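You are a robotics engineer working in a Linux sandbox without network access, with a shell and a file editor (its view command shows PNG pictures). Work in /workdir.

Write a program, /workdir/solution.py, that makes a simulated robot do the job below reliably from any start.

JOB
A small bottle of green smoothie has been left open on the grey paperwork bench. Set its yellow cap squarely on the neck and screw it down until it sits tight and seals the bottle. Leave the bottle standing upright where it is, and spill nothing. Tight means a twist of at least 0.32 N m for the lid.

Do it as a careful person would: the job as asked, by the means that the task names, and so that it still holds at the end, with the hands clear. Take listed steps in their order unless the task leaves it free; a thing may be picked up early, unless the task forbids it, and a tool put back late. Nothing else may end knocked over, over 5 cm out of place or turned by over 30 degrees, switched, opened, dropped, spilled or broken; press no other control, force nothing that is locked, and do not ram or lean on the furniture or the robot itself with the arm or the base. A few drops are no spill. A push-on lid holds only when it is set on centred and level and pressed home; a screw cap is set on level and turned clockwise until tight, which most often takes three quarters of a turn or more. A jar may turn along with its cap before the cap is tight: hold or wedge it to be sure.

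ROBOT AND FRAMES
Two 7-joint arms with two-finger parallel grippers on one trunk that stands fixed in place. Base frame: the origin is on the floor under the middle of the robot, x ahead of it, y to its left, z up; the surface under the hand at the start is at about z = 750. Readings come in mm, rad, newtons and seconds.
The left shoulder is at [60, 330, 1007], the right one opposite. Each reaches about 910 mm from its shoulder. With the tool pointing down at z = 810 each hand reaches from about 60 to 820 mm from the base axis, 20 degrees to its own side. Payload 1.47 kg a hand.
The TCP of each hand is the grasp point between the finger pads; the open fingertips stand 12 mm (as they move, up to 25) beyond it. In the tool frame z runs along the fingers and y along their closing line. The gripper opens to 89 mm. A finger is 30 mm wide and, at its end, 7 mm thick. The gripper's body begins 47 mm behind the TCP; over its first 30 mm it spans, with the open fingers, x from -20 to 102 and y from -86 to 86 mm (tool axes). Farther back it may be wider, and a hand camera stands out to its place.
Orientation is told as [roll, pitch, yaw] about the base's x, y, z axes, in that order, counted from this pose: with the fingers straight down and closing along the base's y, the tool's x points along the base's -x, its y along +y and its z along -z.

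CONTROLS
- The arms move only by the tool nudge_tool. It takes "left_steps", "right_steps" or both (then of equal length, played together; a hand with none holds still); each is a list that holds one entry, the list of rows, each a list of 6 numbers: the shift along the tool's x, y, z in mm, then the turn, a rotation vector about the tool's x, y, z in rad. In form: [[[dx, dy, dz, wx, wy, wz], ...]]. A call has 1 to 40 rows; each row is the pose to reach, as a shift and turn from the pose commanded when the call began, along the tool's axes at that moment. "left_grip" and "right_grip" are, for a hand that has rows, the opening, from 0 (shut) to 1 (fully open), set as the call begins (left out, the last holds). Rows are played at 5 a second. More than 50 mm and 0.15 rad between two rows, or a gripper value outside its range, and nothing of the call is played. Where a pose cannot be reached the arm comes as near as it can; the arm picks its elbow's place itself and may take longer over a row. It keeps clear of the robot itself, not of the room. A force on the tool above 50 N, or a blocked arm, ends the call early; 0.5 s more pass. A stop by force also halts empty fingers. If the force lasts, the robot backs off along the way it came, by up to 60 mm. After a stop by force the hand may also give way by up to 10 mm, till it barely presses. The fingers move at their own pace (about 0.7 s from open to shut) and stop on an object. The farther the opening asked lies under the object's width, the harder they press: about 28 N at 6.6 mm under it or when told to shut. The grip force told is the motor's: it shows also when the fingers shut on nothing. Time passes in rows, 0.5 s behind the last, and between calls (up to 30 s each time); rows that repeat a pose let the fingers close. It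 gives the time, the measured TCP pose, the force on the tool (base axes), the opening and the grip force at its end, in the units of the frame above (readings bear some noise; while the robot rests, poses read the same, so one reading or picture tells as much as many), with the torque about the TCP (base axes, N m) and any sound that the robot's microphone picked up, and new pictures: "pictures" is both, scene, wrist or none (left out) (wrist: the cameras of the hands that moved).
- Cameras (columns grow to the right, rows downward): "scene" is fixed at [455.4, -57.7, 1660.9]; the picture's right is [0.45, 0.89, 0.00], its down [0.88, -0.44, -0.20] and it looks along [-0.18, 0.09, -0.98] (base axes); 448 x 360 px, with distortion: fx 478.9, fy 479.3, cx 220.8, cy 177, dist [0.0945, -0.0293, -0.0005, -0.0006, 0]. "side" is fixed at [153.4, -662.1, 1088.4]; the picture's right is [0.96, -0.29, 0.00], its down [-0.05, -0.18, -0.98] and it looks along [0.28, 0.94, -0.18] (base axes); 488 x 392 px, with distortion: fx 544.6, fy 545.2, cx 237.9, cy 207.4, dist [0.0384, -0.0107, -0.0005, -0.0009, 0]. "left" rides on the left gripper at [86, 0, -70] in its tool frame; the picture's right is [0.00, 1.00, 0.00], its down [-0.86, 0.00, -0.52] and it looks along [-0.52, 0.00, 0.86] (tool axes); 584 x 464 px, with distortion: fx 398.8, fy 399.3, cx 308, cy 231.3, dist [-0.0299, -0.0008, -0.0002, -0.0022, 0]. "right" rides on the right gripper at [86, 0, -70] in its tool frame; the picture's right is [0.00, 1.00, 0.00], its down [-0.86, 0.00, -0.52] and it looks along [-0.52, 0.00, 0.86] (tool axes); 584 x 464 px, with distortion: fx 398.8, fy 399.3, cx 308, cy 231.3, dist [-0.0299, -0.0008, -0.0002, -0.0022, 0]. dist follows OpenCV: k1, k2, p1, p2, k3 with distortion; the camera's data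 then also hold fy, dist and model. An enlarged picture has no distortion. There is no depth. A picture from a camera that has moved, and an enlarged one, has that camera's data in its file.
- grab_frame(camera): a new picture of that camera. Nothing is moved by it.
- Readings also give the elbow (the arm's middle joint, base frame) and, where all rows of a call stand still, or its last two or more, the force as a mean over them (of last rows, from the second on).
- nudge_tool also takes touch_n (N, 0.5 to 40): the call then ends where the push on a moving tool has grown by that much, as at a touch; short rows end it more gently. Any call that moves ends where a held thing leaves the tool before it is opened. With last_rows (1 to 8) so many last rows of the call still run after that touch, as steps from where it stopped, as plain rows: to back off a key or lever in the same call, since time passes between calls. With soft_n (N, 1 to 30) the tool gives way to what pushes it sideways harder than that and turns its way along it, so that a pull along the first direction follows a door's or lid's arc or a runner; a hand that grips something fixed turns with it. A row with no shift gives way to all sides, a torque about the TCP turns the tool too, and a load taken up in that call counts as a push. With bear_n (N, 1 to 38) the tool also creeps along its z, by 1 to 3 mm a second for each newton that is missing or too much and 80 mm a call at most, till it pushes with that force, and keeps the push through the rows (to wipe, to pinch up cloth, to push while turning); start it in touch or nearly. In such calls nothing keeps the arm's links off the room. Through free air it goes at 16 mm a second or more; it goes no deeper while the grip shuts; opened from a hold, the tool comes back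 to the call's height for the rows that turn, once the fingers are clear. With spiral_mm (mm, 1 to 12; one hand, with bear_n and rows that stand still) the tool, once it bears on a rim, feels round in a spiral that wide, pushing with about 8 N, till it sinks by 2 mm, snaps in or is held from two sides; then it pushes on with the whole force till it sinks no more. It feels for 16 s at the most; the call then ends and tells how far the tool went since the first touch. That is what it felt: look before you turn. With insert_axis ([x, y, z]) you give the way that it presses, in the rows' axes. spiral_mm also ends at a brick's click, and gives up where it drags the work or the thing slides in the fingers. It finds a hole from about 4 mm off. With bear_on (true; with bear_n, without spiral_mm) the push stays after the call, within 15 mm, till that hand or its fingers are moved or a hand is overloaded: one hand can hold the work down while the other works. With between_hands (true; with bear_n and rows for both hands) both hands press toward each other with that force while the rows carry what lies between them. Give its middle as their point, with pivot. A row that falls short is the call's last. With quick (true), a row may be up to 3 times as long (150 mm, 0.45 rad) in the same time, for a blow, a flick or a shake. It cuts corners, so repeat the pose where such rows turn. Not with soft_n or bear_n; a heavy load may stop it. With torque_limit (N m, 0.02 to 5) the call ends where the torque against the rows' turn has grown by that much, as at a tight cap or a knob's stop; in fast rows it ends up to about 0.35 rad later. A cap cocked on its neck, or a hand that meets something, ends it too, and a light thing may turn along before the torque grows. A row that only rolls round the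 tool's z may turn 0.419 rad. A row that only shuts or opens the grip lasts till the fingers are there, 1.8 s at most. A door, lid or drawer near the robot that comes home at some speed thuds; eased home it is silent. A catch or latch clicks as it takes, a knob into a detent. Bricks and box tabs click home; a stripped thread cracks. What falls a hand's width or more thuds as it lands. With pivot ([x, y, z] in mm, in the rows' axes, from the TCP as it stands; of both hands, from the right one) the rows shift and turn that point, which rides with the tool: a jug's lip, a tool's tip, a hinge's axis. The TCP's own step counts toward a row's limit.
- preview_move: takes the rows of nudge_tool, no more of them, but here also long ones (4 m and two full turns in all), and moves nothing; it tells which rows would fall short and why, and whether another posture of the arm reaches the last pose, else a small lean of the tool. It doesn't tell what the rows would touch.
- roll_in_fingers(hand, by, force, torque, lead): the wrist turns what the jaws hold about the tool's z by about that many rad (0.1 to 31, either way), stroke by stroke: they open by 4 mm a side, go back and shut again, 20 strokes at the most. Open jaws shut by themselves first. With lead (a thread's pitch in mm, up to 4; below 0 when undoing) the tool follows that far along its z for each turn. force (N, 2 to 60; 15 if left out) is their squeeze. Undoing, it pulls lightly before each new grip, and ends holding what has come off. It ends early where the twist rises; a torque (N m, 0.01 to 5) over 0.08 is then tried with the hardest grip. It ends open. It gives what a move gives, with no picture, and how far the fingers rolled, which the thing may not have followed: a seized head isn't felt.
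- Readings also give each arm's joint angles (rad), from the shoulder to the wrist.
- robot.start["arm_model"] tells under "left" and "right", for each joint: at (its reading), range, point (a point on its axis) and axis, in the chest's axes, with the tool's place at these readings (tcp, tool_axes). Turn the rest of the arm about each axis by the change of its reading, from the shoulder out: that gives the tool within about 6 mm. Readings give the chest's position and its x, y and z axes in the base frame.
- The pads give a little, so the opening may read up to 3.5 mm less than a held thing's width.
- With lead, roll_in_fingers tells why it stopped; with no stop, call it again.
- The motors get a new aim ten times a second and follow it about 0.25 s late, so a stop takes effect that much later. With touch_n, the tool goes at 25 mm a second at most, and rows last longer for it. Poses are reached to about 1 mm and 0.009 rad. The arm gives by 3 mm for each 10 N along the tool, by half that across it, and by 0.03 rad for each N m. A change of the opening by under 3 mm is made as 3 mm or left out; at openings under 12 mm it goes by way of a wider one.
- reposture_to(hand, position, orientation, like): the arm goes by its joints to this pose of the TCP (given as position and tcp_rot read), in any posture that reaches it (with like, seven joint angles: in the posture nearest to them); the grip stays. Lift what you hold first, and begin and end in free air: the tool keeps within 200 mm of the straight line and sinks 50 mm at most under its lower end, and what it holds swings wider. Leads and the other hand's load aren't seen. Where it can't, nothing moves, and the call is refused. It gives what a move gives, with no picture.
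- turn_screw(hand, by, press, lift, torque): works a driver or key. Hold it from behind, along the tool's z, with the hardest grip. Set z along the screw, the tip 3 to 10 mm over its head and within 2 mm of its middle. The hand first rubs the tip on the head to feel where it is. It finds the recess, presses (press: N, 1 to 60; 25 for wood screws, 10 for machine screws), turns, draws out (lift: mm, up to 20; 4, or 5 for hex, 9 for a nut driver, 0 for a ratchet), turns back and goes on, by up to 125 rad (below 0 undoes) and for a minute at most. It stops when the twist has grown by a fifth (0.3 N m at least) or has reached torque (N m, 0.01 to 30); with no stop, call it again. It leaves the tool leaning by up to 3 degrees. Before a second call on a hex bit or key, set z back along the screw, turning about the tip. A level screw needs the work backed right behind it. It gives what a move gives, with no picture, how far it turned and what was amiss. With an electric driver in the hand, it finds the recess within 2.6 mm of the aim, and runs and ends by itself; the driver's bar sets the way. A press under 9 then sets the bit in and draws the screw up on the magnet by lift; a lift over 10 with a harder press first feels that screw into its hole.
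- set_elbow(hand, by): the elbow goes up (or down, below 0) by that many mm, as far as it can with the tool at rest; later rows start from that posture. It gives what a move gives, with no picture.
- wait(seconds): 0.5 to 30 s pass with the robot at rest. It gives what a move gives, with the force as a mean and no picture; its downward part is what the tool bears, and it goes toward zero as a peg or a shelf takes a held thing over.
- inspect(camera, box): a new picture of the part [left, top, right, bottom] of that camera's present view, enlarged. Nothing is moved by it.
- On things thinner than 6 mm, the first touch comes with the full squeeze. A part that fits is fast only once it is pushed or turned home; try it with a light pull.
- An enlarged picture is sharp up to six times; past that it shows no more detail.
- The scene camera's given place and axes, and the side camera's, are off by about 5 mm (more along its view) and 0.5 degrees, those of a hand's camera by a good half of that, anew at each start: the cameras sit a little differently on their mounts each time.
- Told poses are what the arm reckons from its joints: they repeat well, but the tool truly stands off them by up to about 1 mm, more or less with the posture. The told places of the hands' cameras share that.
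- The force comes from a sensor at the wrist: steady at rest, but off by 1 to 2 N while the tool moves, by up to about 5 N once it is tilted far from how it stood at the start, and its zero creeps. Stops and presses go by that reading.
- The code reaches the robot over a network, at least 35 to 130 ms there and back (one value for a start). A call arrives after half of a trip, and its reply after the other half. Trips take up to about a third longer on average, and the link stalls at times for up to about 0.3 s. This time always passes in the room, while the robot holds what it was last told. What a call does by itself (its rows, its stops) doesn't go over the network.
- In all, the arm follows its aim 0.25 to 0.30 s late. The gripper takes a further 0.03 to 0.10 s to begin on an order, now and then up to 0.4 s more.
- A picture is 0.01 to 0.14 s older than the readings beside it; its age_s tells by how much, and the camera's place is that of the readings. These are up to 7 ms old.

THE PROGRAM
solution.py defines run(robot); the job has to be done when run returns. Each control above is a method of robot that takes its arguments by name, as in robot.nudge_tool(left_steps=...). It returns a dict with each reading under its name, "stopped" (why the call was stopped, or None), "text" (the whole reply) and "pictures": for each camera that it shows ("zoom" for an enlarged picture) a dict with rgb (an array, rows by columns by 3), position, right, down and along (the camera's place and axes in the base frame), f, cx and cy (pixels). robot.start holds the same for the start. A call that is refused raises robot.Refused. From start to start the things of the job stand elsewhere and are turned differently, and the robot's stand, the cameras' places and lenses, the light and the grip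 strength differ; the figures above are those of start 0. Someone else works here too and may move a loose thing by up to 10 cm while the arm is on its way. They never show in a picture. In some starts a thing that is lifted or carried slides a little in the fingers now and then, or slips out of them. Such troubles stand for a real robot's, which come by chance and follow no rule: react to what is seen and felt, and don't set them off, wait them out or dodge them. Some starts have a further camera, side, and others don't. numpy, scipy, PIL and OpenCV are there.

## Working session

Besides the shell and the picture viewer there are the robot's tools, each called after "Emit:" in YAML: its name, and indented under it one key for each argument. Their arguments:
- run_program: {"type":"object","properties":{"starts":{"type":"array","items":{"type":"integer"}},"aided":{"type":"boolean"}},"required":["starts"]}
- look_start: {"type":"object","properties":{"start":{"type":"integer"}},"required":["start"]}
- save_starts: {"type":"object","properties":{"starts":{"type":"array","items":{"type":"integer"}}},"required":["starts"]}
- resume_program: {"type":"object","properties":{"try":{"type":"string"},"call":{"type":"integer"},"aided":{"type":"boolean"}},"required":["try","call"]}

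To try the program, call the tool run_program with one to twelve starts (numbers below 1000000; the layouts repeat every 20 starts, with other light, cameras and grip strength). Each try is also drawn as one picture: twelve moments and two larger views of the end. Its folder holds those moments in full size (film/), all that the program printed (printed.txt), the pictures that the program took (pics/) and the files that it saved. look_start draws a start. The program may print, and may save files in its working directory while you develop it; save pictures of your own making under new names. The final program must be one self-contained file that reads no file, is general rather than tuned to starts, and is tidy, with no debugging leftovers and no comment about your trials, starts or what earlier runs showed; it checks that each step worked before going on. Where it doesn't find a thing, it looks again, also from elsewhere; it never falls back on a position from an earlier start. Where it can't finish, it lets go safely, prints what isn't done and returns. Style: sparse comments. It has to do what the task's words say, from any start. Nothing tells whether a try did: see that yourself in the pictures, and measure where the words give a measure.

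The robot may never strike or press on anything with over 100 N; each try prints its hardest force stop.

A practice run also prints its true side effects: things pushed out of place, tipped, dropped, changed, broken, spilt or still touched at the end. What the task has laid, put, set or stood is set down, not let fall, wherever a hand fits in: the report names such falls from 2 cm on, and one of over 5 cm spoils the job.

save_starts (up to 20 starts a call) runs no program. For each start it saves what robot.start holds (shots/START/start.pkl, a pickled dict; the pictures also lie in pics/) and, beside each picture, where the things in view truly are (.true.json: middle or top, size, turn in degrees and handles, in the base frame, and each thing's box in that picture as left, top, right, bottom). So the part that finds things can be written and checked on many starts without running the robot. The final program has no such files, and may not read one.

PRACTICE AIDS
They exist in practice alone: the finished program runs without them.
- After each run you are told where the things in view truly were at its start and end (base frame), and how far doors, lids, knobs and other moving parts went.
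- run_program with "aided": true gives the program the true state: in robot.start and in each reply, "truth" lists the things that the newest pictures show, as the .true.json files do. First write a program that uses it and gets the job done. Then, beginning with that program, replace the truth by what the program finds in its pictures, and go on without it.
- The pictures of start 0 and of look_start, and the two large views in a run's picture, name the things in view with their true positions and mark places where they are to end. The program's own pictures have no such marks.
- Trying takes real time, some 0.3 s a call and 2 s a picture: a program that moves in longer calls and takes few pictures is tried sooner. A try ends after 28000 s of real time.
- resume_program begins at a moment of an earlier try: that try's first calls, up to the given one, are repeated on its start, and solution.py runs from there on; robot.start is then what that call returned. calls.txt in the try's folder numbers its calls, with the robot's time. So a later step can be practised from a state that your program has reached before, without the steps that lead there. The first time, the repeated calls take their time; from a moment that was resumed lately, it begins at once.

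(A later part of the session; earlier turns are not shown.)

```bash
cd /workdir; python3 -c "
import pickle, json, glob, numpy as np
for s in range(20):
    d=pickle.load(open(f'shots/{s}/start.pkl','rb'))
    T={}
    for f in glob.glob(f'shots/{s}/pics/*.true.json'):
        j=json.load(open(f))
        if isinstance(j,dict): j=j.get('things',j)
        for t in j:
            T[t['name']]=t
    print(s, list(d['pictures']), d['left_position'], d['right_position'], d['chest position'])
    for n,t in T.items():
        print('    ',{k:v for k,v in t.items() if k!='box'})
"
```

```text
0 ['scene', 'right', 'left', 'side'] [346.6, 181.7, 1119.6] [411.1, -212.1, 1090.5] [-0.0, -0.1, 1006.9]
     {'name': 'smoothie bottle', 'centre': [485.0, 32.0, 824.0], 'size': [56.0, 56.0, 148.0], 'yaw': -87.0, 'tilt': 0, 'foot_top_z': [750.0, 898.0]}
     {'name': 'lid', 'centre': [440.0, -60.0, 757.0], 'size': [41.0, 41.0, 15.0], 'yaw': 180.0, 'tilt': 0, 'foot_top_z': [750.0, 765.0]}
     {'name': 'set of invoices', 'centre': [625.0, -280.0, 752.0], 'size': [149.0, 211.0, 4.0], 'yaw': -92.0, 'tilt': 0, 'foot_top_z': [750.0, 754.0]}
     {'name': 'set of order forms', 'centre': [625.0, -110.0, 752.0], 'size': [149.0, 211.0, 4.0], 'yaw': -88.0, 'tilt': 0, 'foot_top_z': [750.0, 754.0]}
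1 ['scene', 'right', 'left', 'side'] [431.5, 168.0, 1031.2] [409.8, -213.9, 1038.7] [0.2, 0.1, 1007.1]
     {'name': 'smoothie bottle', 'centre': [442.0, 24.0, 824.0], 'size': [56.0, 56.0, 148.0], 'yaw': 111.0, 'tilt': 0, 'foot_top_z': [750.0, 898.0]}
     {'name': 'lid', 'centre': [440.0, -60.0, 757.0], 'size': [41.0, 41.0, 15.0], 'yaw': 180.0, 'tilt': 0, 'foot_top_z': [750.0, 765.0]}
     {'name': 'training certificate', 'centre': [625.0, 395.0, 750.0], 'corners': [[522.0, 318.0, 750.0], [732.0, 323.0, 750.0], [728.0, 471.0, 751.0], [519.0, 466.0, 750.0]], 'top_z': 751.0, 'own_corners': [[519.0, 466.0, 750.0], [522.0, 318.0, 750.0], [732.0, 323.0, 750.0], [728.0, 471.0, 751.0]], 'lies_open': 1.0}
     {'name': 'set of contract pages', 'centre': [625.0, 60.0, 752.0], 'size': [149.0, 211.0, 4.0], 'yaw': -92.0, 'tilt': 0, 'foot_top_z': [750.0, 754.0]}
     {'name': 'set of invoices', 'centre': [625.0, -280.0, 752.0], 'size': [149.0, 211.0, 4.0], 'yaw': -92.0, 'tilt': 0, 'foot_top_z': [750.0, 754.0]}
     {'name': 'set of order forms', 'centre': [625.0, -110.0, 752.0], 'size': [149.0, 211.0, 4.0], 'yaw': -88.0, 'tilt': 0, 'foot_top_z': [750.0, 754.0]}
     {'name': 'printing calculator zero key', 'centre': [755.0, 35.0, 785.0], 'handles': [[755.0, 35.0, 787.0]], 'moves': 'slides', 'axis': [0.0, 0.0, -1.0], 'now': -0.0, 'shut_open': [0.0, 2.0]}
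     {'name': 'printing calculator total key', 'centre': [755.0, 10.0, 785.0], 'handles': [[755.0, 10.0, 787.0]], 'moves': 'slides', 'axis': [0.0, 0.0, -1.0], 'now': -0.0, 'shut_open': [0.0, 2.0]}
     {'name': 'label printer print key', 'centre': [833.0, 147.0, 838.0], 'handles': [[833.0, 147.0, 840.0]], 'moves': 'slides', 'axis': [0.0, 0.0, -1.0], 'now': -0.0, 'shut_open': [0.0, 2.0]}
     {'name': 'printing calculator one key', 'centre': [780.0, 35.0, 785.0], 'handles': [[780.0, 35.0, 787.0]], 'moves': 'slides', 'axis': [0.0, 0.0, -1.0], 'now': -0.0, 'shut_open': [0.0, 2.0]}
     {'name': 'printing calculator power switch', 'centre': [759.0, -87.0, 787.0], 'handles': [[759.0, -87.0, 791.0]], 'moves': 'turns', 'axis': [0.0, 1.0, 0.0], 'pivot': [760.0, -87.0, 784.0], 'now': -12.0, 'shut_open': [-12.0, 12.0]}
2 ['scene', 'right', 'left', 'side'] [367.8, 133.2, 1115.9] [439.4, -220.8, 1123.3] [0.1, -0.1, 1007.1]
     {'name': 'smoothie bottle', 'centre': [418.0, 9.0, 824.0], 'size': [56.0, 56.0, 148.0], 'yaw': -5.0, 'tilt': 0, 'foot_top_z': [750.0, 898.0]}
     {'name': 'lid', 'centre': [440.0, -110.0, 757.0], 'size': [41.0, 41.0, 15.0], 'yaw': 180.0, 'tilt': 0, 'foot_top_z': [750.0, 765.0]}
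     {'name': 'set of order forms', 'centre': [625.0, -160.0, 752.0], 'size': [149.0, 211.0, 4.0], 'yaw': -88.0, 'tilt': 0, 'foot_top_z': [750.0, 754.0]}
     {'name': 'set of invoices', 'centre': [625.0, -330.0, 752.0], 'size': [149.0, 211.0, 4.0], 'yaw': -92.0, 'tilt': 0, 'foot_top_z': [750.0, 754.0]}
     {'name': 'training certificate', 'centre': [625.0, 180.0, 750.0], 'corners': [[726.0, 101.0, 750.0], [734.0, 248.0, 750.0], [524.0, 259.0, 751.0], [517.0, 111.0, 750.0]], 'top_z': 752.0, 'own_corners': [[524.0, 259.0, 751.0], [517.0, 111.0, 750.0], [726.0, 101.0, 750.0], [734.0, 248.0, 750.0]], 'lies_open': 1.0}
3 ['scene', 'right', 'left', 'side'] [393.1, 245.1, 1111.3] [433.6, -162.5, 1037.4] [-0.0, 0.1, 1007.0]
     {'name': 'smoothie bottle', 'centre': [435.0, 79.0, 824.0], 'size': [56.0, 56.0, 148.0], 'yaw': -53.0, 'tilt': 0, 'foot_top_z': [750.0, 898.0]}
     {'name': 'lid', 'centre': [440.0, -60.0, 757.0], 'size': [41.0, 41.0, 15.0], 'yaw': 180.0, 'tilt': 0, 'foot_top_z': [750.0, 765.0]}
     {'name': 'set of order forms', 'centre': [625.0, -110.0, 752.0], 'size': [149.0, 211.0, 4.0], 'yaw': -88.0, 'tilt': 0, 'foot_top_z': [750.0, 754.0]}
     {'name': 'set of invoices', 'centre': [625.0, -280.0, 752.0], 'size': [149.0, 211.0, 4.0], 'yaw': -92.0, 'tilt': 0, 'foot_top_z': [750.0, 754.0]}
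     {'name': 'set of contract pages', 'centre': [625.0, 60.0, 752.0], 'size': [149.0, 211.0, 4.0], 'yaw': -92.0, 'tilt': 0, 'foot_top_z': [750.0, 754.0]}
     {'name': 'printing calculator power switch', 'centre': [759.0, -87.0, 787.0], 'handles': [[759.0, -87.0, 791.0]], 'moves': 'turns', 'axis': [0.0, 1.0, 0.0], 'pivot': [760.0, -87.0, 784.0], 'now': -12.0, 'shut_open': [-12.0, 12.0]}
     {'name': 'training certificate', 'centre': [625.0, 230.0, 750.0], 'corners': [[726.0, 151.0, 750.0], [734.0, 298.0, 750.0], [524.0, 309.0, 751.0], [517.0, 161.0, 750.0]], 'top_z': 752.0, 'own_corners': [[524.0, 309.0, 751.0], [517.0, 161.0, 750.0], [726.0, 151.0, 750.0], [734.0, 298.0, 750.0]], 'lies_open': 1.0}
     {'name': 'printing calculator total key', 'centre': [755.0, 10.0, 785.0], 'handles': [[755.0, 10.0, 787.0]], 'moves': 'slides', 'axis': [0.0, 0.0, -1.0], 'now': -0.0, 'shut_open': [0.0, 2.0]}
     {'name': 'printing calculator plus key', 'centre': [780.0, -40.0, 785.0], 'handles': [[780.0, -40.0, 787.0]], 'moves': 'slides', 'axis': [0.0, 0.0, -1.0], 'now': -0.0, 'shut_open': [0.0, 2.0]}
4 ['scene', 'right', 'left', 'side'] [422.4, 190.5, 1077.6] [370.1, -128.1, 1123.6] [-0.2, -0.1, 1007.2]
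     {'name': 'smoothie bottle', 'centre': [449.0, 66.0, 824.0], 'size': [56.0, 56.0, 148.0], 'yaw': -79.0, 'tilt': 0, 'foot_top_z': [750.0, 898.0]}
     {'name': 'lid', 'centre': [440.0, -110.0, 757.0], 'size': [41.0, 41.0, 15.0], 'yaw': 180.0, 'tilt': 0, 'foot_top_z': [750.0, 765.0]}
     {'name': 'training certificate', 'centre': [625.0, 345.0, 750.0], 'corners': [[522.0, 268.0, 750.0], [732.0, 273.0, 750.0], [728.0, 421.0, 751.0], [519.0, 416.0, 750.0]], 'top_z': 751.0, 'own_corners': [[519.0, 416.0, 750.0], [522.0, 268.0, 750.0], [732.0, 273.0, 750.0], [728.0, 421.0, 751.0]], 'lies_open': 1.0}
     {'name': 'set of contract pages', 'centre': [625.0, 10.0, 752.0], 'size': [149.0, 211.0, 4.0], 'yaw': -92.0, 'tilt': 0, 'foot_top_z': [750.0, 754.0]}
5 ['scene', 'right', 'left', 'side'] [379.0, 97.0, 1133.6] [329.7, -212.1, 1138.6] [0.0, 0.1, 1007.2]
     {'name': 'smoothie bottle', 'centre': [493.0, -16.0, 824.0], 'size': [56.0, 56.0, 148.0], 'yaw': 124.0, 'tilt': 0, 'foot_top_z': [750.0, 898.0]}
     {'name': 'lid', 'centre': [490.0, -110.0, 757.0], 'size': [41.0, 41.0, 15.0], 'yaw': 180.0, 'tilt': 0, 'foot_top_z': [750.0, 765.0]}
6 ['scene', 'right', 'left', 'side'] [370.7, 125.9, 1120.7] [322.3, -222.9, 1134.5] [0.0, -0.1, 1006.8]
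     {'name': 'smoothie bottle', 'centre': [392.0, -26.0, 824.0], 'size': [56.0, 56.0, 148.0], 'yaw': -45.0, 'tilt': 0, 'foot_top_z': [750.0, 898.0]}
     {'name': 'lid', 'centre': [440.0, -110.0, 757.0], 'size': [41.0, 41.0, 15.0], 'yaw': 180.0, 'tilt': 0, 'foot_top_z': [750.0, 765.0]}
7 ['scene', 'right', 'left', 'side'] [351.0, 173.7, 1127.2] [376.4, -107.4, 1117.2] [0.0, 0.1, 1007.0]
     {'name': 'smoothie bottle', 'centre': [377.0, 83.0, 824.0], 'size': [56.0, 56.0, 148.0], 'yaw': -34.0, 'tilt': 0, 'foot_top_z': [750.0, 898.0]}
     {'name': 'lid', 'centre': [440.0, -60.0, 757.0], 'size': [41.0, 41.0, 15.0], 'yaw': 180.0, 'tilt': 0, 'foot_top_z': [750.0, 765.0]}
     {'name': 'set of order forms', 'centre': [625.0, -110.0, 752.0], 'size': [149.0, 211.0, 4.0], 'yaw': -88.0, 'tilt': 0, 'foot_top_z': [750.0, 754.0]}
8 ['scene', 'right', 'left', 'side'] [406.8, 221.2, 1034.1] [437.7, -150.6, 1045.9] [0.0, -0.0, 1007.1]
     {'name': 'smoothie bottle', 'centre': [443.0, 46.0, 824.0], 'size': [56.0, 56.0, 148.0], 'yaw': -151.0, 'tilt': 0, 'foot_top_z': [750.0, 898.0]}
     {'name': 'lid', 'centre': [440.0, -60.0, 757.0], 'size': [41.0, 41.0, 15.0], 'yaw': 180.0, 'tilt': 0, 'foot_top_z': [750.0, 765.0]}
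     {'name': 'set of order forms', 'centre': [625.0, -110.0, 752.0], 'size': [149.0, 211.0, 4.0], 'yaw': -88.0, 'tilt': 0, 'foot_top_z': [750.0, 754.0]}
     {'name': 'training certificate', 'centre': [625.0, 395.0, 750.0], 'corners': [[522.0, 318.0, 750.0], [732.0, 323.0, 750.0], [728.0, 471.0, 751.0], [519.0, 466.0, 750.0]], 'top_z': 751.0, 'own_corners': [[519.0, 466.0, 750.0], [522.0, 318.0, 750.0], [732.0, 323.0, 750.0], [728.0, 471.0, 751.0]], 'lies_open': 1.0}
     {'name': 'set of invoices', 'centre': [625.0, -280.0, 752.0], 'size': [149.0, 211.0, 4.0], 'yaw': -92.0, 'tilt': 0, 'foot_top_z': [750.0, 754.0]}
     {'name': 'set of contract pages', 'centre': [625.0, 60.0, 752.0], 'size': [149.0, 211.0, 4.0], 'yaw': -92.0, 'tilt': 0, 'foot_top_z': [750.0, 754.0]}
     {'name': 'printing calculator power switch', 'centre': [759.0, -87.0, 787.0], 'handles': [[759.0, -87.0, 791.0]], 'moves': 'turns', 'axis': [0.0, 1.0, 0.0], 'pivot': [760.0, -87.0, 784.0], 'now': -12.0, 'shut_open': [-12.0, 12.0]}
     {'name': 'printing calculator total key', 'centre': [755.0, 10.0, 785.0], 'handles': [[755.0, 10.0, 787.0]], 'moves': 'slides', 'axis': [0.0, 0.0, -1.0], 'now': -0.0, 'shut_open': [0.0, 2.0]}
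     {'name': 'printing calculator plus key', 'centre': [780.0, -40.0, 785.0], 'handles': [[780.0, -40.0, 787.0]], 'moves': 'slides', 'axis': [0.0, 0.0, -1.0], 'now': -0.0, 'shut_open': [0.0, 2.0]}
9 ['scene', 'right', 'left', 'side'] [342.6, 189.2, 1135.1] [374.2, -114.1, 1120.1] [-0.1, 0.0, 1006.9]
     {'name': 'smoothie bottle', 'centre': [491.0, 79.0, 824.0], 'size': [56.0, 56.0, 148.0], 'yaw': 137.0, 'tilt': 0, 'foot_top_z': [750.0, 898.0]}
     {'name': 'lid', 'centre': [490.0, -60.0, 757.0], 'size': [41.0, 41.0, 15.0], 'yaw': 180.0, 'tilt': 0, 'foot_top_z': [750.0, 765.0]}
10 ['scene', 'right', 'left', 'side'] [368.7, 132.5, 1073.3] [417.4, -200.2, 1049.6] [0.0, 0.1, 1007.0]
     {'name': 'smoothie bottle', 'centre': [353.0, 42.0, 824.0], 'size': [56.0, 56.0, 148.0], 'yaw': 6.0, 'tilt': 0, 'foot_top_z': [750.0, 898.0]}
     {'name': 'lid', 'centre': [390.0, -110.0, 757.0], 'size': [41.0, 41.0, 15.0], 'yaw': 180.0, 'tilt': 0, 'foot_top_z': [750.0, 765.0]}
     {'name': 'set of order forms', 'centre': [575.0, -160.0, 752.0], 'size': [149.0, 211.0, 4.0], 'yaw': -88.0, 'tilt': 0, 'foot_top_z': [750.0, 754.0]}
     {'name': 'set of invoices', 'centre': [575.0, -330.0, 752.0], 'size': [149.0, 211.0, 4.0], 'yaw': -92.0, 'tilt': 0, 'foot_top_z': [750.0, 754.0]}
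     {'name': 'training certificate', 'centre': [575.0, 345.0, 750.0], 'corners': [[472.0, 268.0, 750.0], [682.0, 273.0, 750.0], [678.0, 421.0, 751.0], [469.0, 416.0, 750.0]], 'top_z': 751.0, 'own_corners': [[469.0, 416.0, 750.0], [472.0, 268.0, 750.0], [682.0, 273.0, 750.0], [678.0, 421.0, 751.0]], 'lies_open': 1.0}
     {'name': 'set of contract pages', 'centre': [575.0, 10.0, 752.0], 'size': [149.0, 211.0, 4.0], 'yaw': -92.0, 'tilt': 0, 'foot_top_z': [750.0, 754.0]}
     {'name': 'printing calculator power switch', 'centre': [709.0, -137.0, 787.0], 'handles': [[708.0, -137.0, 791.0]], 'moves': 'turns', 'axis': [0.0, 1.0, 0.0], 'pivot': [710.0, -137.0, 784.0], 'now': -12.0, 'shut_open': [-12.0, 12.0]}
     {'name': 'printing calculator total key', 'centre': [705.0, -40.0, 785.0], 'handles': [[705.0, -40.0, 787.0]], 'moves': 'slides', 'axis': [0.0, 0.0, -1.0], 'now': -0.0, 'shut_open': [0.0, 2.0]}
     {'name': 'printing calculator plus key', 'centre': [730.0, -90.0, 785.0], 'handles': [[730.0, -90.0, 787.0]], 'moves': 'slides', 'axis': [0.0, 0.0, -1.0], 'now': -0.0, 'shut_open': [0.0, 2.0]}
     {'name': 'printing calculator three key', 'centre': [730.0, -65.0, 785.0], 'handles': [[730.0, -65.0, 787.0]], 'moves': 'slides', 'axis': [0.0, 0.0, -1.0], 'now': -0.0, 'shut_open': [0.0, 2.0]}
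     {'name': 'printing calculator zero key', 'centre': [705.0, -15.0, 785.0], 'handles': [[705.0, -15.0, 787.0]], 'moves': 'slides', 'axis': [0.0, 0.0, -1.0], 'now': -0.0, 'shut_open': [0.0, 2.0]}
     {'name': 'printing calculator two key', 'centre': [730.0, -40.0, 785.0], 'handles': [[730.0, -40.0, 787.0]], 'moves': 'slides', 'axis': [0.0, 0.0, -1.0], 'now': -0.0, 'shut_open': [0.0, 2.0]}
     {'name': 'printing calculator times key', 'centre': [755.0, -90.0, 785.0], 'handles': [[755.0, -90.0, 787.0]], 'moves': 'slides', 'axis': [0.0, 0.0, -1.0], 'now': -0.0, 'shut_open': [0.0, 2.0]}
     {'name': 'printing calculator one key', 'centre': [730.0, -15.0, 785.0], 'handles': [[730.0, -15.0, 787.0]], 'moves': 'slides', 'axis': [0.0, 0.0, -1.0], 'now': -0.0, 'shut_open': [0.0, 2.0]}
11 ['scene', 'right', 'left', 'side'] [425.1, 245.9, 1070.1] [459.7, -54.2, 1039.2] [-0.1, 0.1, 1007.0]
     {'name': 'smoothie bottle', 'centre': [384.0, 162.0, 824.0], 'size': [56.0, 56.0, 148.0], 'yaw': -17.0, 'tilt': 0, 'foot_top_z': [750.0, 898.0]}
     {'name': 'lid', 'centre': [440.0, -60.0, 757.0], 'size': [41.0, 41.0, 15.0], 'yaw': 180.0, 'tilt': 0, 'foot_top_z': [750.0, 765.0]}
     {'name': 'set of order forms', 'centre': [625.0, -110.0, 752.0], 'size': [149.0, 211.0, 4.0], 'yaw': -88.0, 'tilt': 0, 'foot_top_z': [750.0, 754.0]}
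     {'name': 'set of contract pages', 'centre': [625.0, 60.0, 752.0], 'size': [149.0, 211.0, 4.0], 'yaw': -92.0, 'tilt': 0, 'foot_top_z': [750.0, 754.0]}
     {'name': 'training certificate', 'centre': [625.0, 395.0, 750.0], 'corners': [[522.0, 318.0, 750.0], [732.0, 323.0, 750.0], [728.0, 471.0, 751.0], [519.0, 466.0, 750.0]], 'top_z': 751.0, 'own_corners': [[519.0, 466.0, 750.0], [522.0, 318.0, 750.0], [732.0, 323.0, 750.0], [728.0, 471.0, 751.0]], 'lies_open': 1.0}
     {'name': 'printing calculator power switch', 'centre': [759.0, -87.0, 787.0], 'handles': [[759.0, -87.0, 791.0]], 'moves': 'turns', 'axis': [0.0, 1.0, 0.0], 'pivot': [760.0, -87.0, 784.0], 'now': -12.0, 'shut_open': [-12.0, 12.0]}
     {'name': 'printing calculator total key', 'centre': [755.0, 10.0, 785.0], 'handles': [[755.0, 10.0, 787.0]], 'moves': 'slides', 'axis': [0.0, 0.0, -1.0], 'now': -0.0, 'shut_open': [0.0, 2.0]}
     {'name': 'set of invoices', 'centre': [625.0, -280.0, 752.0], 'size': [149.0, 211.0, 4.0], 'yaw': -92.0, 'tilt': 0, 'foot_top_z': [750.0, 754.0]}
     {'name': 'printing calculator zero key', 'centre': [755.0, 35.0, 785.0], 'handles': [[755.0, 35.0, 787.0]], 'moves': 'slides', 'axis': [0.0, 0.0, -1.0], 'now': -0.0, 'shut_open': [0.0, 2.0]}
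     {'name': 'printing calculator plus key', 'centre': [780.0, -40.0, 785.0], 'handles': [[780.0, -40.0, 787.0]], 'moves': 'slides', 'axis': [0.0, 0.0, -1.0], 'now': -0.0, 'shut_open': [0.0, 2.0]}
     {'name': 'printing calculator three key', 'centre': [780.0, -15.0, 785.0], 'handles': [[780.0, -15.0, 787.0]], 'moves': 'slides', 'axis': [0.0, 0.0, -1.0], 'now': -0.0, 'shut_open': [0.0, 2.0]}
     {'name': 'printing calculator two key', 'centre': [780.0, 10.0, 785.0], 'handles': [[780.0, 10.0, 787.0]], 'moves': 'slides', 'axis': [0.0, 0.0, -1.0], 'now': -0.0, 'shut_open': [0.0, 2.0]}
     {'name': 'printing calculator one key', 'centre': [780.0, 35.0, 785.0], 'handles': [[780.0, 35.0, 787.0]], 'moves': 'slides', 'axis': [0.0, 0.0, -1.0], 'now': -0.0, 'shut_open': [0.0, 2.0]}
     {'name': 'printing calculator times key', 'centre': [805.0, -40.0, 785.0], 'handles': [[805.0, -40.0, 787.0]], 'moves': 'slides', 'axis': [0.0, 0.0, -1.0], 'now': -0.0, 'shut_open': [0.0, 2.0]}
12 ['scene', 'right', 'left', 'side'] [410.4, 213.0, 1036.8] [419.9, -193.8, 1059.4] [0.1, -0.1, 1007.0]
     {'name': 'smoothie bottle', 'centre': [491.0, 32.0, 824.0], 'size': [56.0, 56.0, 148.0], 'yaw': -8.0, 'tilt': 0, 'foot_top_z': [750.0, 898.0]}
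     {'name': 'lid', 'centre': [490.0, -60.0, 757.0], 'size': [41.0, 41.0, 15.0], 'yaw': 180.0, 'tilt': 0, 'foot_top_z': [750.0, 765.0]}
     {'name': 'training certificate', 'centre': [675.0, 395.0, 750.0], 'corners': [[572.0, 318.0, 750.0], [782.0, 323.0, 750.0], [778.0, 471.0, 751.0], [569.0, 466.0, 750.0]], 'top_z': 751.0, 'own_corners': [[569.0, 466.0, 750.0], [572.0, 318.0, 750.0], [782.0, 323.0, 750.0], [778.0, 471.0, 751.0]], 'lies_open': 1.0}
     {'name': 'set of invoices', 'centre': [675.0, -280.0, 752.0], 'size': [149.0, 211.0, 4.0], 'yaw': -92.0, 'tilt': 0, 'foot_top_z': [750.0, 754.0]}
     {'name': 'set of order forms', 'centre': [675.0, -110.0, 752.0], 'size': [149.0, 211.0, 4.0], 'yaw': -88.0, 'tilt': 0, 'foot_top_z': [750.0, 754.0]}
     {'name': 'set of contract pages', 'centre': [675.0, 60.0, 752.0], 'size': [149.0, 211.0, 4.0], 'yaw': -92.0, 'tilt': 0, 'foot_top_z': [750.0, 754.0]}
13 ['scene', 'right', 'left', 'side'] [385.6, 255.4, 1052.1] [383.4, -79.1, 1125.2] [-0.0, 0.1, 1007.0]
     {'name': 'smoothie bottle', 'centre': [299.0, 86.0, 824.0], 'size': [56.0, 56.0, 148.0], 'yaw': 130.0, 'tilt': 0, 'foot_top_z': [750.0, 898.0]}
     {'name': 'training certificate', 'centre': [575.0, 395.0, 750.0], 'corners': [[472.0, 318.0, 750.0], [682.0, 323.0, 750.0], [678.0, 471.0, 751.0], [469.0, 466.0, 750.0]], 'top_z': 751.0, 'own_corners': [[469.0, 466.0, 750.0], [472.0, 318.0, 750.0], [682.0, 323.0, 750.0], [678.0, 471.0, 751.0]], 'lies_open': 1.0}
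     {'name': 'lid', 'centre': [390.0, -60.0, 757.0], 'size': [41.0, 41.0, 15.0], 'yaw': 180.0, 'tilt': 0, 'foot_top_z': [750.0, 765.0]}
     {'name': 'set of contract pages', 'centre': [575.0, 60.0, 752.0], 'size': [149.0, 211.0, 4.0], 'yaw': -92.0, 'tilt': 0, 'foot_top_z': [750.0, 754.0]}
     {'name': 'set of order forms', 'centre': [575.0, -110.0, 752.0], 'size': [149.0, 211.0, 4.0], 'yaw': -88.0, 'tilt': 0, 'foot_top_z': [750.0, 754.0]}
14 ['scene', 'right', 'left', 'side'] [429.8, 172.4, 1033.9] [357.6, -159.1, 1114.9] [0.1, 0.1, 1007.0]
     {'name': 'smoothie bottle', 'centre': [381.0, 17.0, 824.0], 'size': [56.0, 56.0, 148.0], 'yaw': -46.0, 'tilt': 0, 'foot_top_z': [750.0, 898.0]}
     {'name': 'training certificate', 'centre': [575.0, 395.0, 750.0], 'corners': [[472.0, 319.0, 750.0], [682.0, 323.0, 750.0], [678.0, 471.0, 751.0], [468.0, 467.0, 750.0]], 'top_z': 751.0, 'own_corners': [[468.0, 467.0, 750.0], [472.0, 319.0, 750.0], [682.0, 323.0, 750.0], [678.0, 471.0, 751.0]], 'lies_open': 1.0}
     {'name': 'set of contract pages', 'centre': [575.0, 60.0, 752.0], 'size': [149.0, 211.0, 4.0], 'yaw': -92.0, 'tilt': 0, 'foot_top_z': [750.0, 754.0]}
     {'name': 'lid', 'centre': [390.0, -60.0, 757.0], 'size': [41.0, 41.0, 15.0], 'yaw': -180.0, 'tilt': 0, 'foot_top_z': [750.0, 765.0]}
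     {'name': 'printing calculator zero key', 'centre': [705.0, 35.0, 785.0], 'handles': [[705.0, 35.0, 787.0]], 'moves': 'slides', 'axis': [0.0, 0.0, -1.0], 'now': -0.0, 'shut_open': [0.0, 2.0]}
     {'name': 'label printer print key', 'centre': [783.0, 147.0, 838.0], 'handles': [[783.0, 147.0, 840.0]], 'moves': 'slides', 'axis': [0.0, 0.0, -1.0], 'now': -0.0, 'shut_open': [0.0, 2.0]}
     {'name': 'printing calculator total key', 'centre': [705.0, 10.0, 785.0], 'handles': [[705.0, 10.0, 787.0]], 'moves': 'slides', 'axis': [0.0, 0.0, -1.0], 'now': -0.0, 'shut_open': [0.0, 2.0]}
     {'name': 'printing calculator one key', 'centre': [730.0, 35.0, 785.0], 'handles': [[730.0, 35.0, 787.0]], 'moves': 'slides', 'axis': [0.0, 0.0, -1.0], 'now': -0.0, 'shut_open': [0.0, 2.0]}
     {'name': 'printing calculator two key', 'centre': [730.0, 10.0, 785.0], 'handles': [[730.0, 10.0, 787.0]], 'moves': 'slides', 'axis': [0.0, 0.0, -1.0], 'now': -0.0, 'shut_open': [0.0, 2.0]}
     {'name': 'set of order forms', 'centre': [575.0, -110.0, 752.0], 'size': [149.0, 211.0, 4.0], 'yaw': -88.0, 'tilt': 0, 'foot_top_z': [750.0, 754.0]}
     {'name': 'printing calculator four key', 'centre': [755.0, 35.0, 785.0], 'handles': [[755.0, 35.0, 787.0]], 'moves': 'slides', 'axis': [0.0, 0.0, -1.0], 'now': -0.0, 'shut_open': [0.0, 2.0]}
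     {'name': 'printing calculator three key', 'centre': [730.0, -15.0, 785.0], 'handles': [[730.0, -15.0, 787.0]], 'moves': 'slides', 'axis': [0.0, 0.0, -1.0], 'now': -0.0, 'shut_open': [0.0, 2.0]}
     {'name': 'set of invoices', 'centre': [575.0, -280.0, 752.0], 'size': [149.0, 211.0, 4.0], 'yaw': -92.0, 'tilt': 0, 'foot_top_z': [750.0, 754.0]}
     {'name': 'printing calculator five key', 'centre': [755.0, 10.0, 785.0], 'handles': [[755.0, 10.0, 787.0]], 'moves': 'slides', 'axis': [0.0, 0.0, -1.0], 'now': -0.0, 'shut_open': [0.0, 2.0]}
15 ['scene', 'right', 'left', 'side'] [359.1, 156.0, 1121.0] [367.7, -133.4, 1076.6] [-0.0, -0.1, 1007.0]
     {'name': 'smoothie bottle', 'centre': [381.0, 35.0, 824.0], 'size': [56.0, 56.0, 148.0], 'yaw': 157.0, 'tilt': 0, 'foot_top_z': [750.0, 898.0]}
     {'name': 'lid', 'centre': [440.0, -60.0, 757.0], 'size': [41.0, 41.0, 15.0], 'yaw': -180.0, 'tilt': 0, 'foot_top_z': [750.0, 765.0]}
     {'name': 'set of order forms', 'centre': [625.0, -110.0, 752.0], 'size': [149.0, 211.0, 4.0], 'yaw': -88.0, 'tilt': 0, 'foot_top_z': [750.0, 754.0]}
     {'name': 'set of invoices', 'centre': [625.0, -280.0, 752.0], 'size': [149.0, 211.0, 4.0], 'yaw': -92.0, 'tilt': 0, 'foot_top_z': [750.0, 754.0]}
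16 ['scene', 'right', 'left', 'side'] [426.8, 399.3, 1099.4] [383.5, -78.8, 1065.5] [0.0, 0.1, 1006.9]
     {'name': 'smoothie bottle', 'centre': [386.0, 184.0, 824.0], 'size': [56.0, 56.0, 148.0], 'yaw': 46.0, 'tilt': 0, 'foot_top_z': [750.0, 898.0]}
     {'name': 'lid', 'centre': [490.0, -10.0, 757.0], 'size': [41.0, 41.0, 15.0], 'yaw': 180.0, 'tilt': 0, 'foot_top_z': [750.0, 765.0]}
     {'name': 'set of order forms', 'centre': [675.0, -60.0, 752.0], 'size': [149.0, 211.0, 4.0], 'yaw': -88.0, 'tilt': 0, 'foot_top_z': [750.0, 754.0]}
     {'name': 'training certificate', 'centre': [675.0, 280.0, 750.0], 'corners': [[776.0, 201.0, 750.0], [784.0, 348.0, 750.0], [574.0, 359.0, 751.0], [567.0, 211.0, 750.0]], 'top_z': 752.0, 'own_corners': [[574.0, 359.0, 751.0], [567.0, 211.0, 750.0], [776.0, 201.0, 750.0], [784.0, 348.0, 750.0]], 'lies_open': 1.0}
17 ['scene', 'right', 'left', 'side'] [388.9, 250.1, 1048.6] [385.4, -70.0, 1099.3] [-0.1, -0.1, 1007.0]
     {'name': 'smoothie bottle', 'centre': [459.0, 131.0, 824.0], 'size': [56.0, 56.0, 148.0], 'yaw': -74.0, 'tilt': 0, 'foot_top_z': [750.0, 898.0]}
     {'name': 'lid', 'centre': [440.0, -60.0, 757.0], 'size': [41.0, 41.0, 15.0], 'yaw': 180.0, 'tilt': 0, 'foot_top_z': [750.0, 765.0]}
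     {'name': 'training certificate', 'centre': [625.0, 395.0, 750.0], 'corners': [[522.0, 318.0, 750.0], [732.0, 323.0, 750.0], [728.0, 471.0, 751.0], [519.0, 466.0, 750.0]], 'top_z': 751.0, 'own_corners': [[519.0, 466.0, 750.0], [522.0, 318.0, 750.0], [732.0, 323.0, 750.0], [728.0, 471.0, 751.0]], 'lies_open': 1.0}
     {'name': 'set of order forms', 'centre': [625.0, -110.0, 752.0], 'size': [149.0, 211.0, 4.0], 'yaw': -88.0, 'tilt': 0, 'foot_top_z': [750.0, 754.0]}
     {'name': 'set of contract pages', 'centre': [625.0, 60.0, 752.0], 'size': [149.0, 211.0, 4.0], 'yaw': -92.0, 'tilt': 0, 'foot_top_z': [750.0, 754.0]}
18 ['scene', 'right', 'left', 'side'] [368.0, 279.3, 1138.9] [455.7, -81.1, 1032.2] [-0.0, -0.0, 1006.9]
     {'name': 'smoothie bottle', 'centre': [497.0, 119.0, 824.0], 'size': [56.0, 56.0, 148.0], 'yaw': 23.0, 'tilt': 0, 'foot_top_z': [750.0, 898.0]}
     {'name': 'lid', 'centre': [490.0, -10.0, 757.0], 'size': [41.0, 41.0, 15.0], 'yaw': 180.0, 'tilt': 0, 'foot_top_z': [750.0, 765.0]}
     {'name': 'set of order forms', 'centre': [675.0, -60.0, 752.0], 'size': [149.0, 211.0, 4.0], 'yaw': -88.0, 'tilt': 0, 'foot_top_z': [750.0, 754.0]}
     {'name': 'set of invoices', 'centre': [675.0, -230.0, 752.0], 'size': [149.0, 211.0, 4.0], 'yaw': -92.0, 'tilt': 0, 'foot_top_z': [750.0, 754.0]}
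     {'name': 'set of contract pages', 'centre': [675.0, 110.0, 752.0], 'size': [149.0, 211.0, 4.0], 'yaw': -92.0, 'tilt': 0, 'foot_top_z': [750.0, 754.0]}
     {'name': 'printing calculator power switch', 'centre': [809.0, -37.0, 787.0], 'handles': [[809.0, -37.0, 791.0]], 'moves': 'turns', 'axis': [0.0, 1.0, 0.0], 'pivot': [810.0, -37.0, 784.0], 'now': -12.0, 'shut_open': [-12.0, 12.0]}
19 ['scene', 'right', 'left', 'side'] [421.3, 193.3, 1064.6] [371.4, -126.0, 1118.0] [-0.1, 0.1, 1007.0]
     {'name': 'smoothie bottle', 'centre': [341.0, 61.0, 824.0], 'size': [56.0, 56.0, 148.0], 'yaw': 101.0, 'tilt': 0, 'foot_top_z': [750.0, 898.0]}
     {'name': 'lid', 'centre': [440.0, -110.0, 757.0], 'size': [41.0, 41.0, 15.0], 'yaw': 180.0, 'tilt': 0, 'foot_top_z': [750.0, 765.0]}
     {'name': 'training certificate', 'centre': [625.0, 345.0, 750.0], 'corners': [[522.0, 268.0, 750.0], [732.0, 273.0, 750.0], [728.0, 421.0, 751.0], [519.0, 416.0, 750.0]], 'top_z': 751.0, 'own_corners': [[519.0, 416.0, 750.0], [522.0, 268.0, 750.0], [732.0, 273.0, 750.0], [728.0, 421.0, 751.0]], 'lies_open': 1.0}
     {'name': 'set of contract pages', 'centre': [625.0, 10.0, 752.0], 'size': [149.0, 211.0, 4.0], 'yaw': -92.0, 'tilt': 0, 'foot_top_z': [750.0, 754.0]}
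     {'name': 'set of order forms', 'centre': [625.0, -160.0, 752.0], 'size': [149.0, 211.0, 4.0], 'yaw': -88.0, 'tilt': 0, 'foot_top_z': [750.0, 754.0]}
```

```bash
cd /workdir; mkdir -p dev; cat > dev/mont.py <<'E'
import sys, cv2, numpy as np
def mont(files, out, cols, scale=1.0, labels=None):
    ims=[cv2.imread(f) if isinstance(f,str) else f for f in files]
    h=max(i.shape[0] for i in ims); w=max(i.shape[1] for i in ims)
    rows=(len(ims)+cols-1)//cols
    M=np.zeros((rows*h,cols*w,3),np.uint8)
    for k,i in enumerate(ims):
        r,c=divmod(k,cols); i=i.copy()
        cv2.putText(i,str(labels[k] if labels else k),(4,18),0,0.6,(0,0,255),2)
        M[r*h:r*h+i.shape[0],c*w:c*w+i.shape[1]]=i
    if scale!=1: M=cv2.resize(M,None,fx=scale,fy=scale,interpolation=cv2.INTER_AREA if scale<1 else cv2.INTER_CUBIC)
    cv2.imwrite(out,M)
if __name__=='__main__':
    mont(sys.argv[4:],sys.argv[1],int(sys.argv[2]),float(sys.argv[3]),[f.split('/')[-1][:-4] for f in sys.argv[4:]])
E
python3 -c "
import sys; sys.path.insert(0,'dev')
from mont import mont
for c,s in (('scene',0.8),('side',0.75),('left',0.62),('right',0.62)):
    mont([f'shots/{i}/pics/000_{c}.png' for i in range(20)],f'dev/m_{c}.png',5,s)
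"
```

```text
(no output)
```

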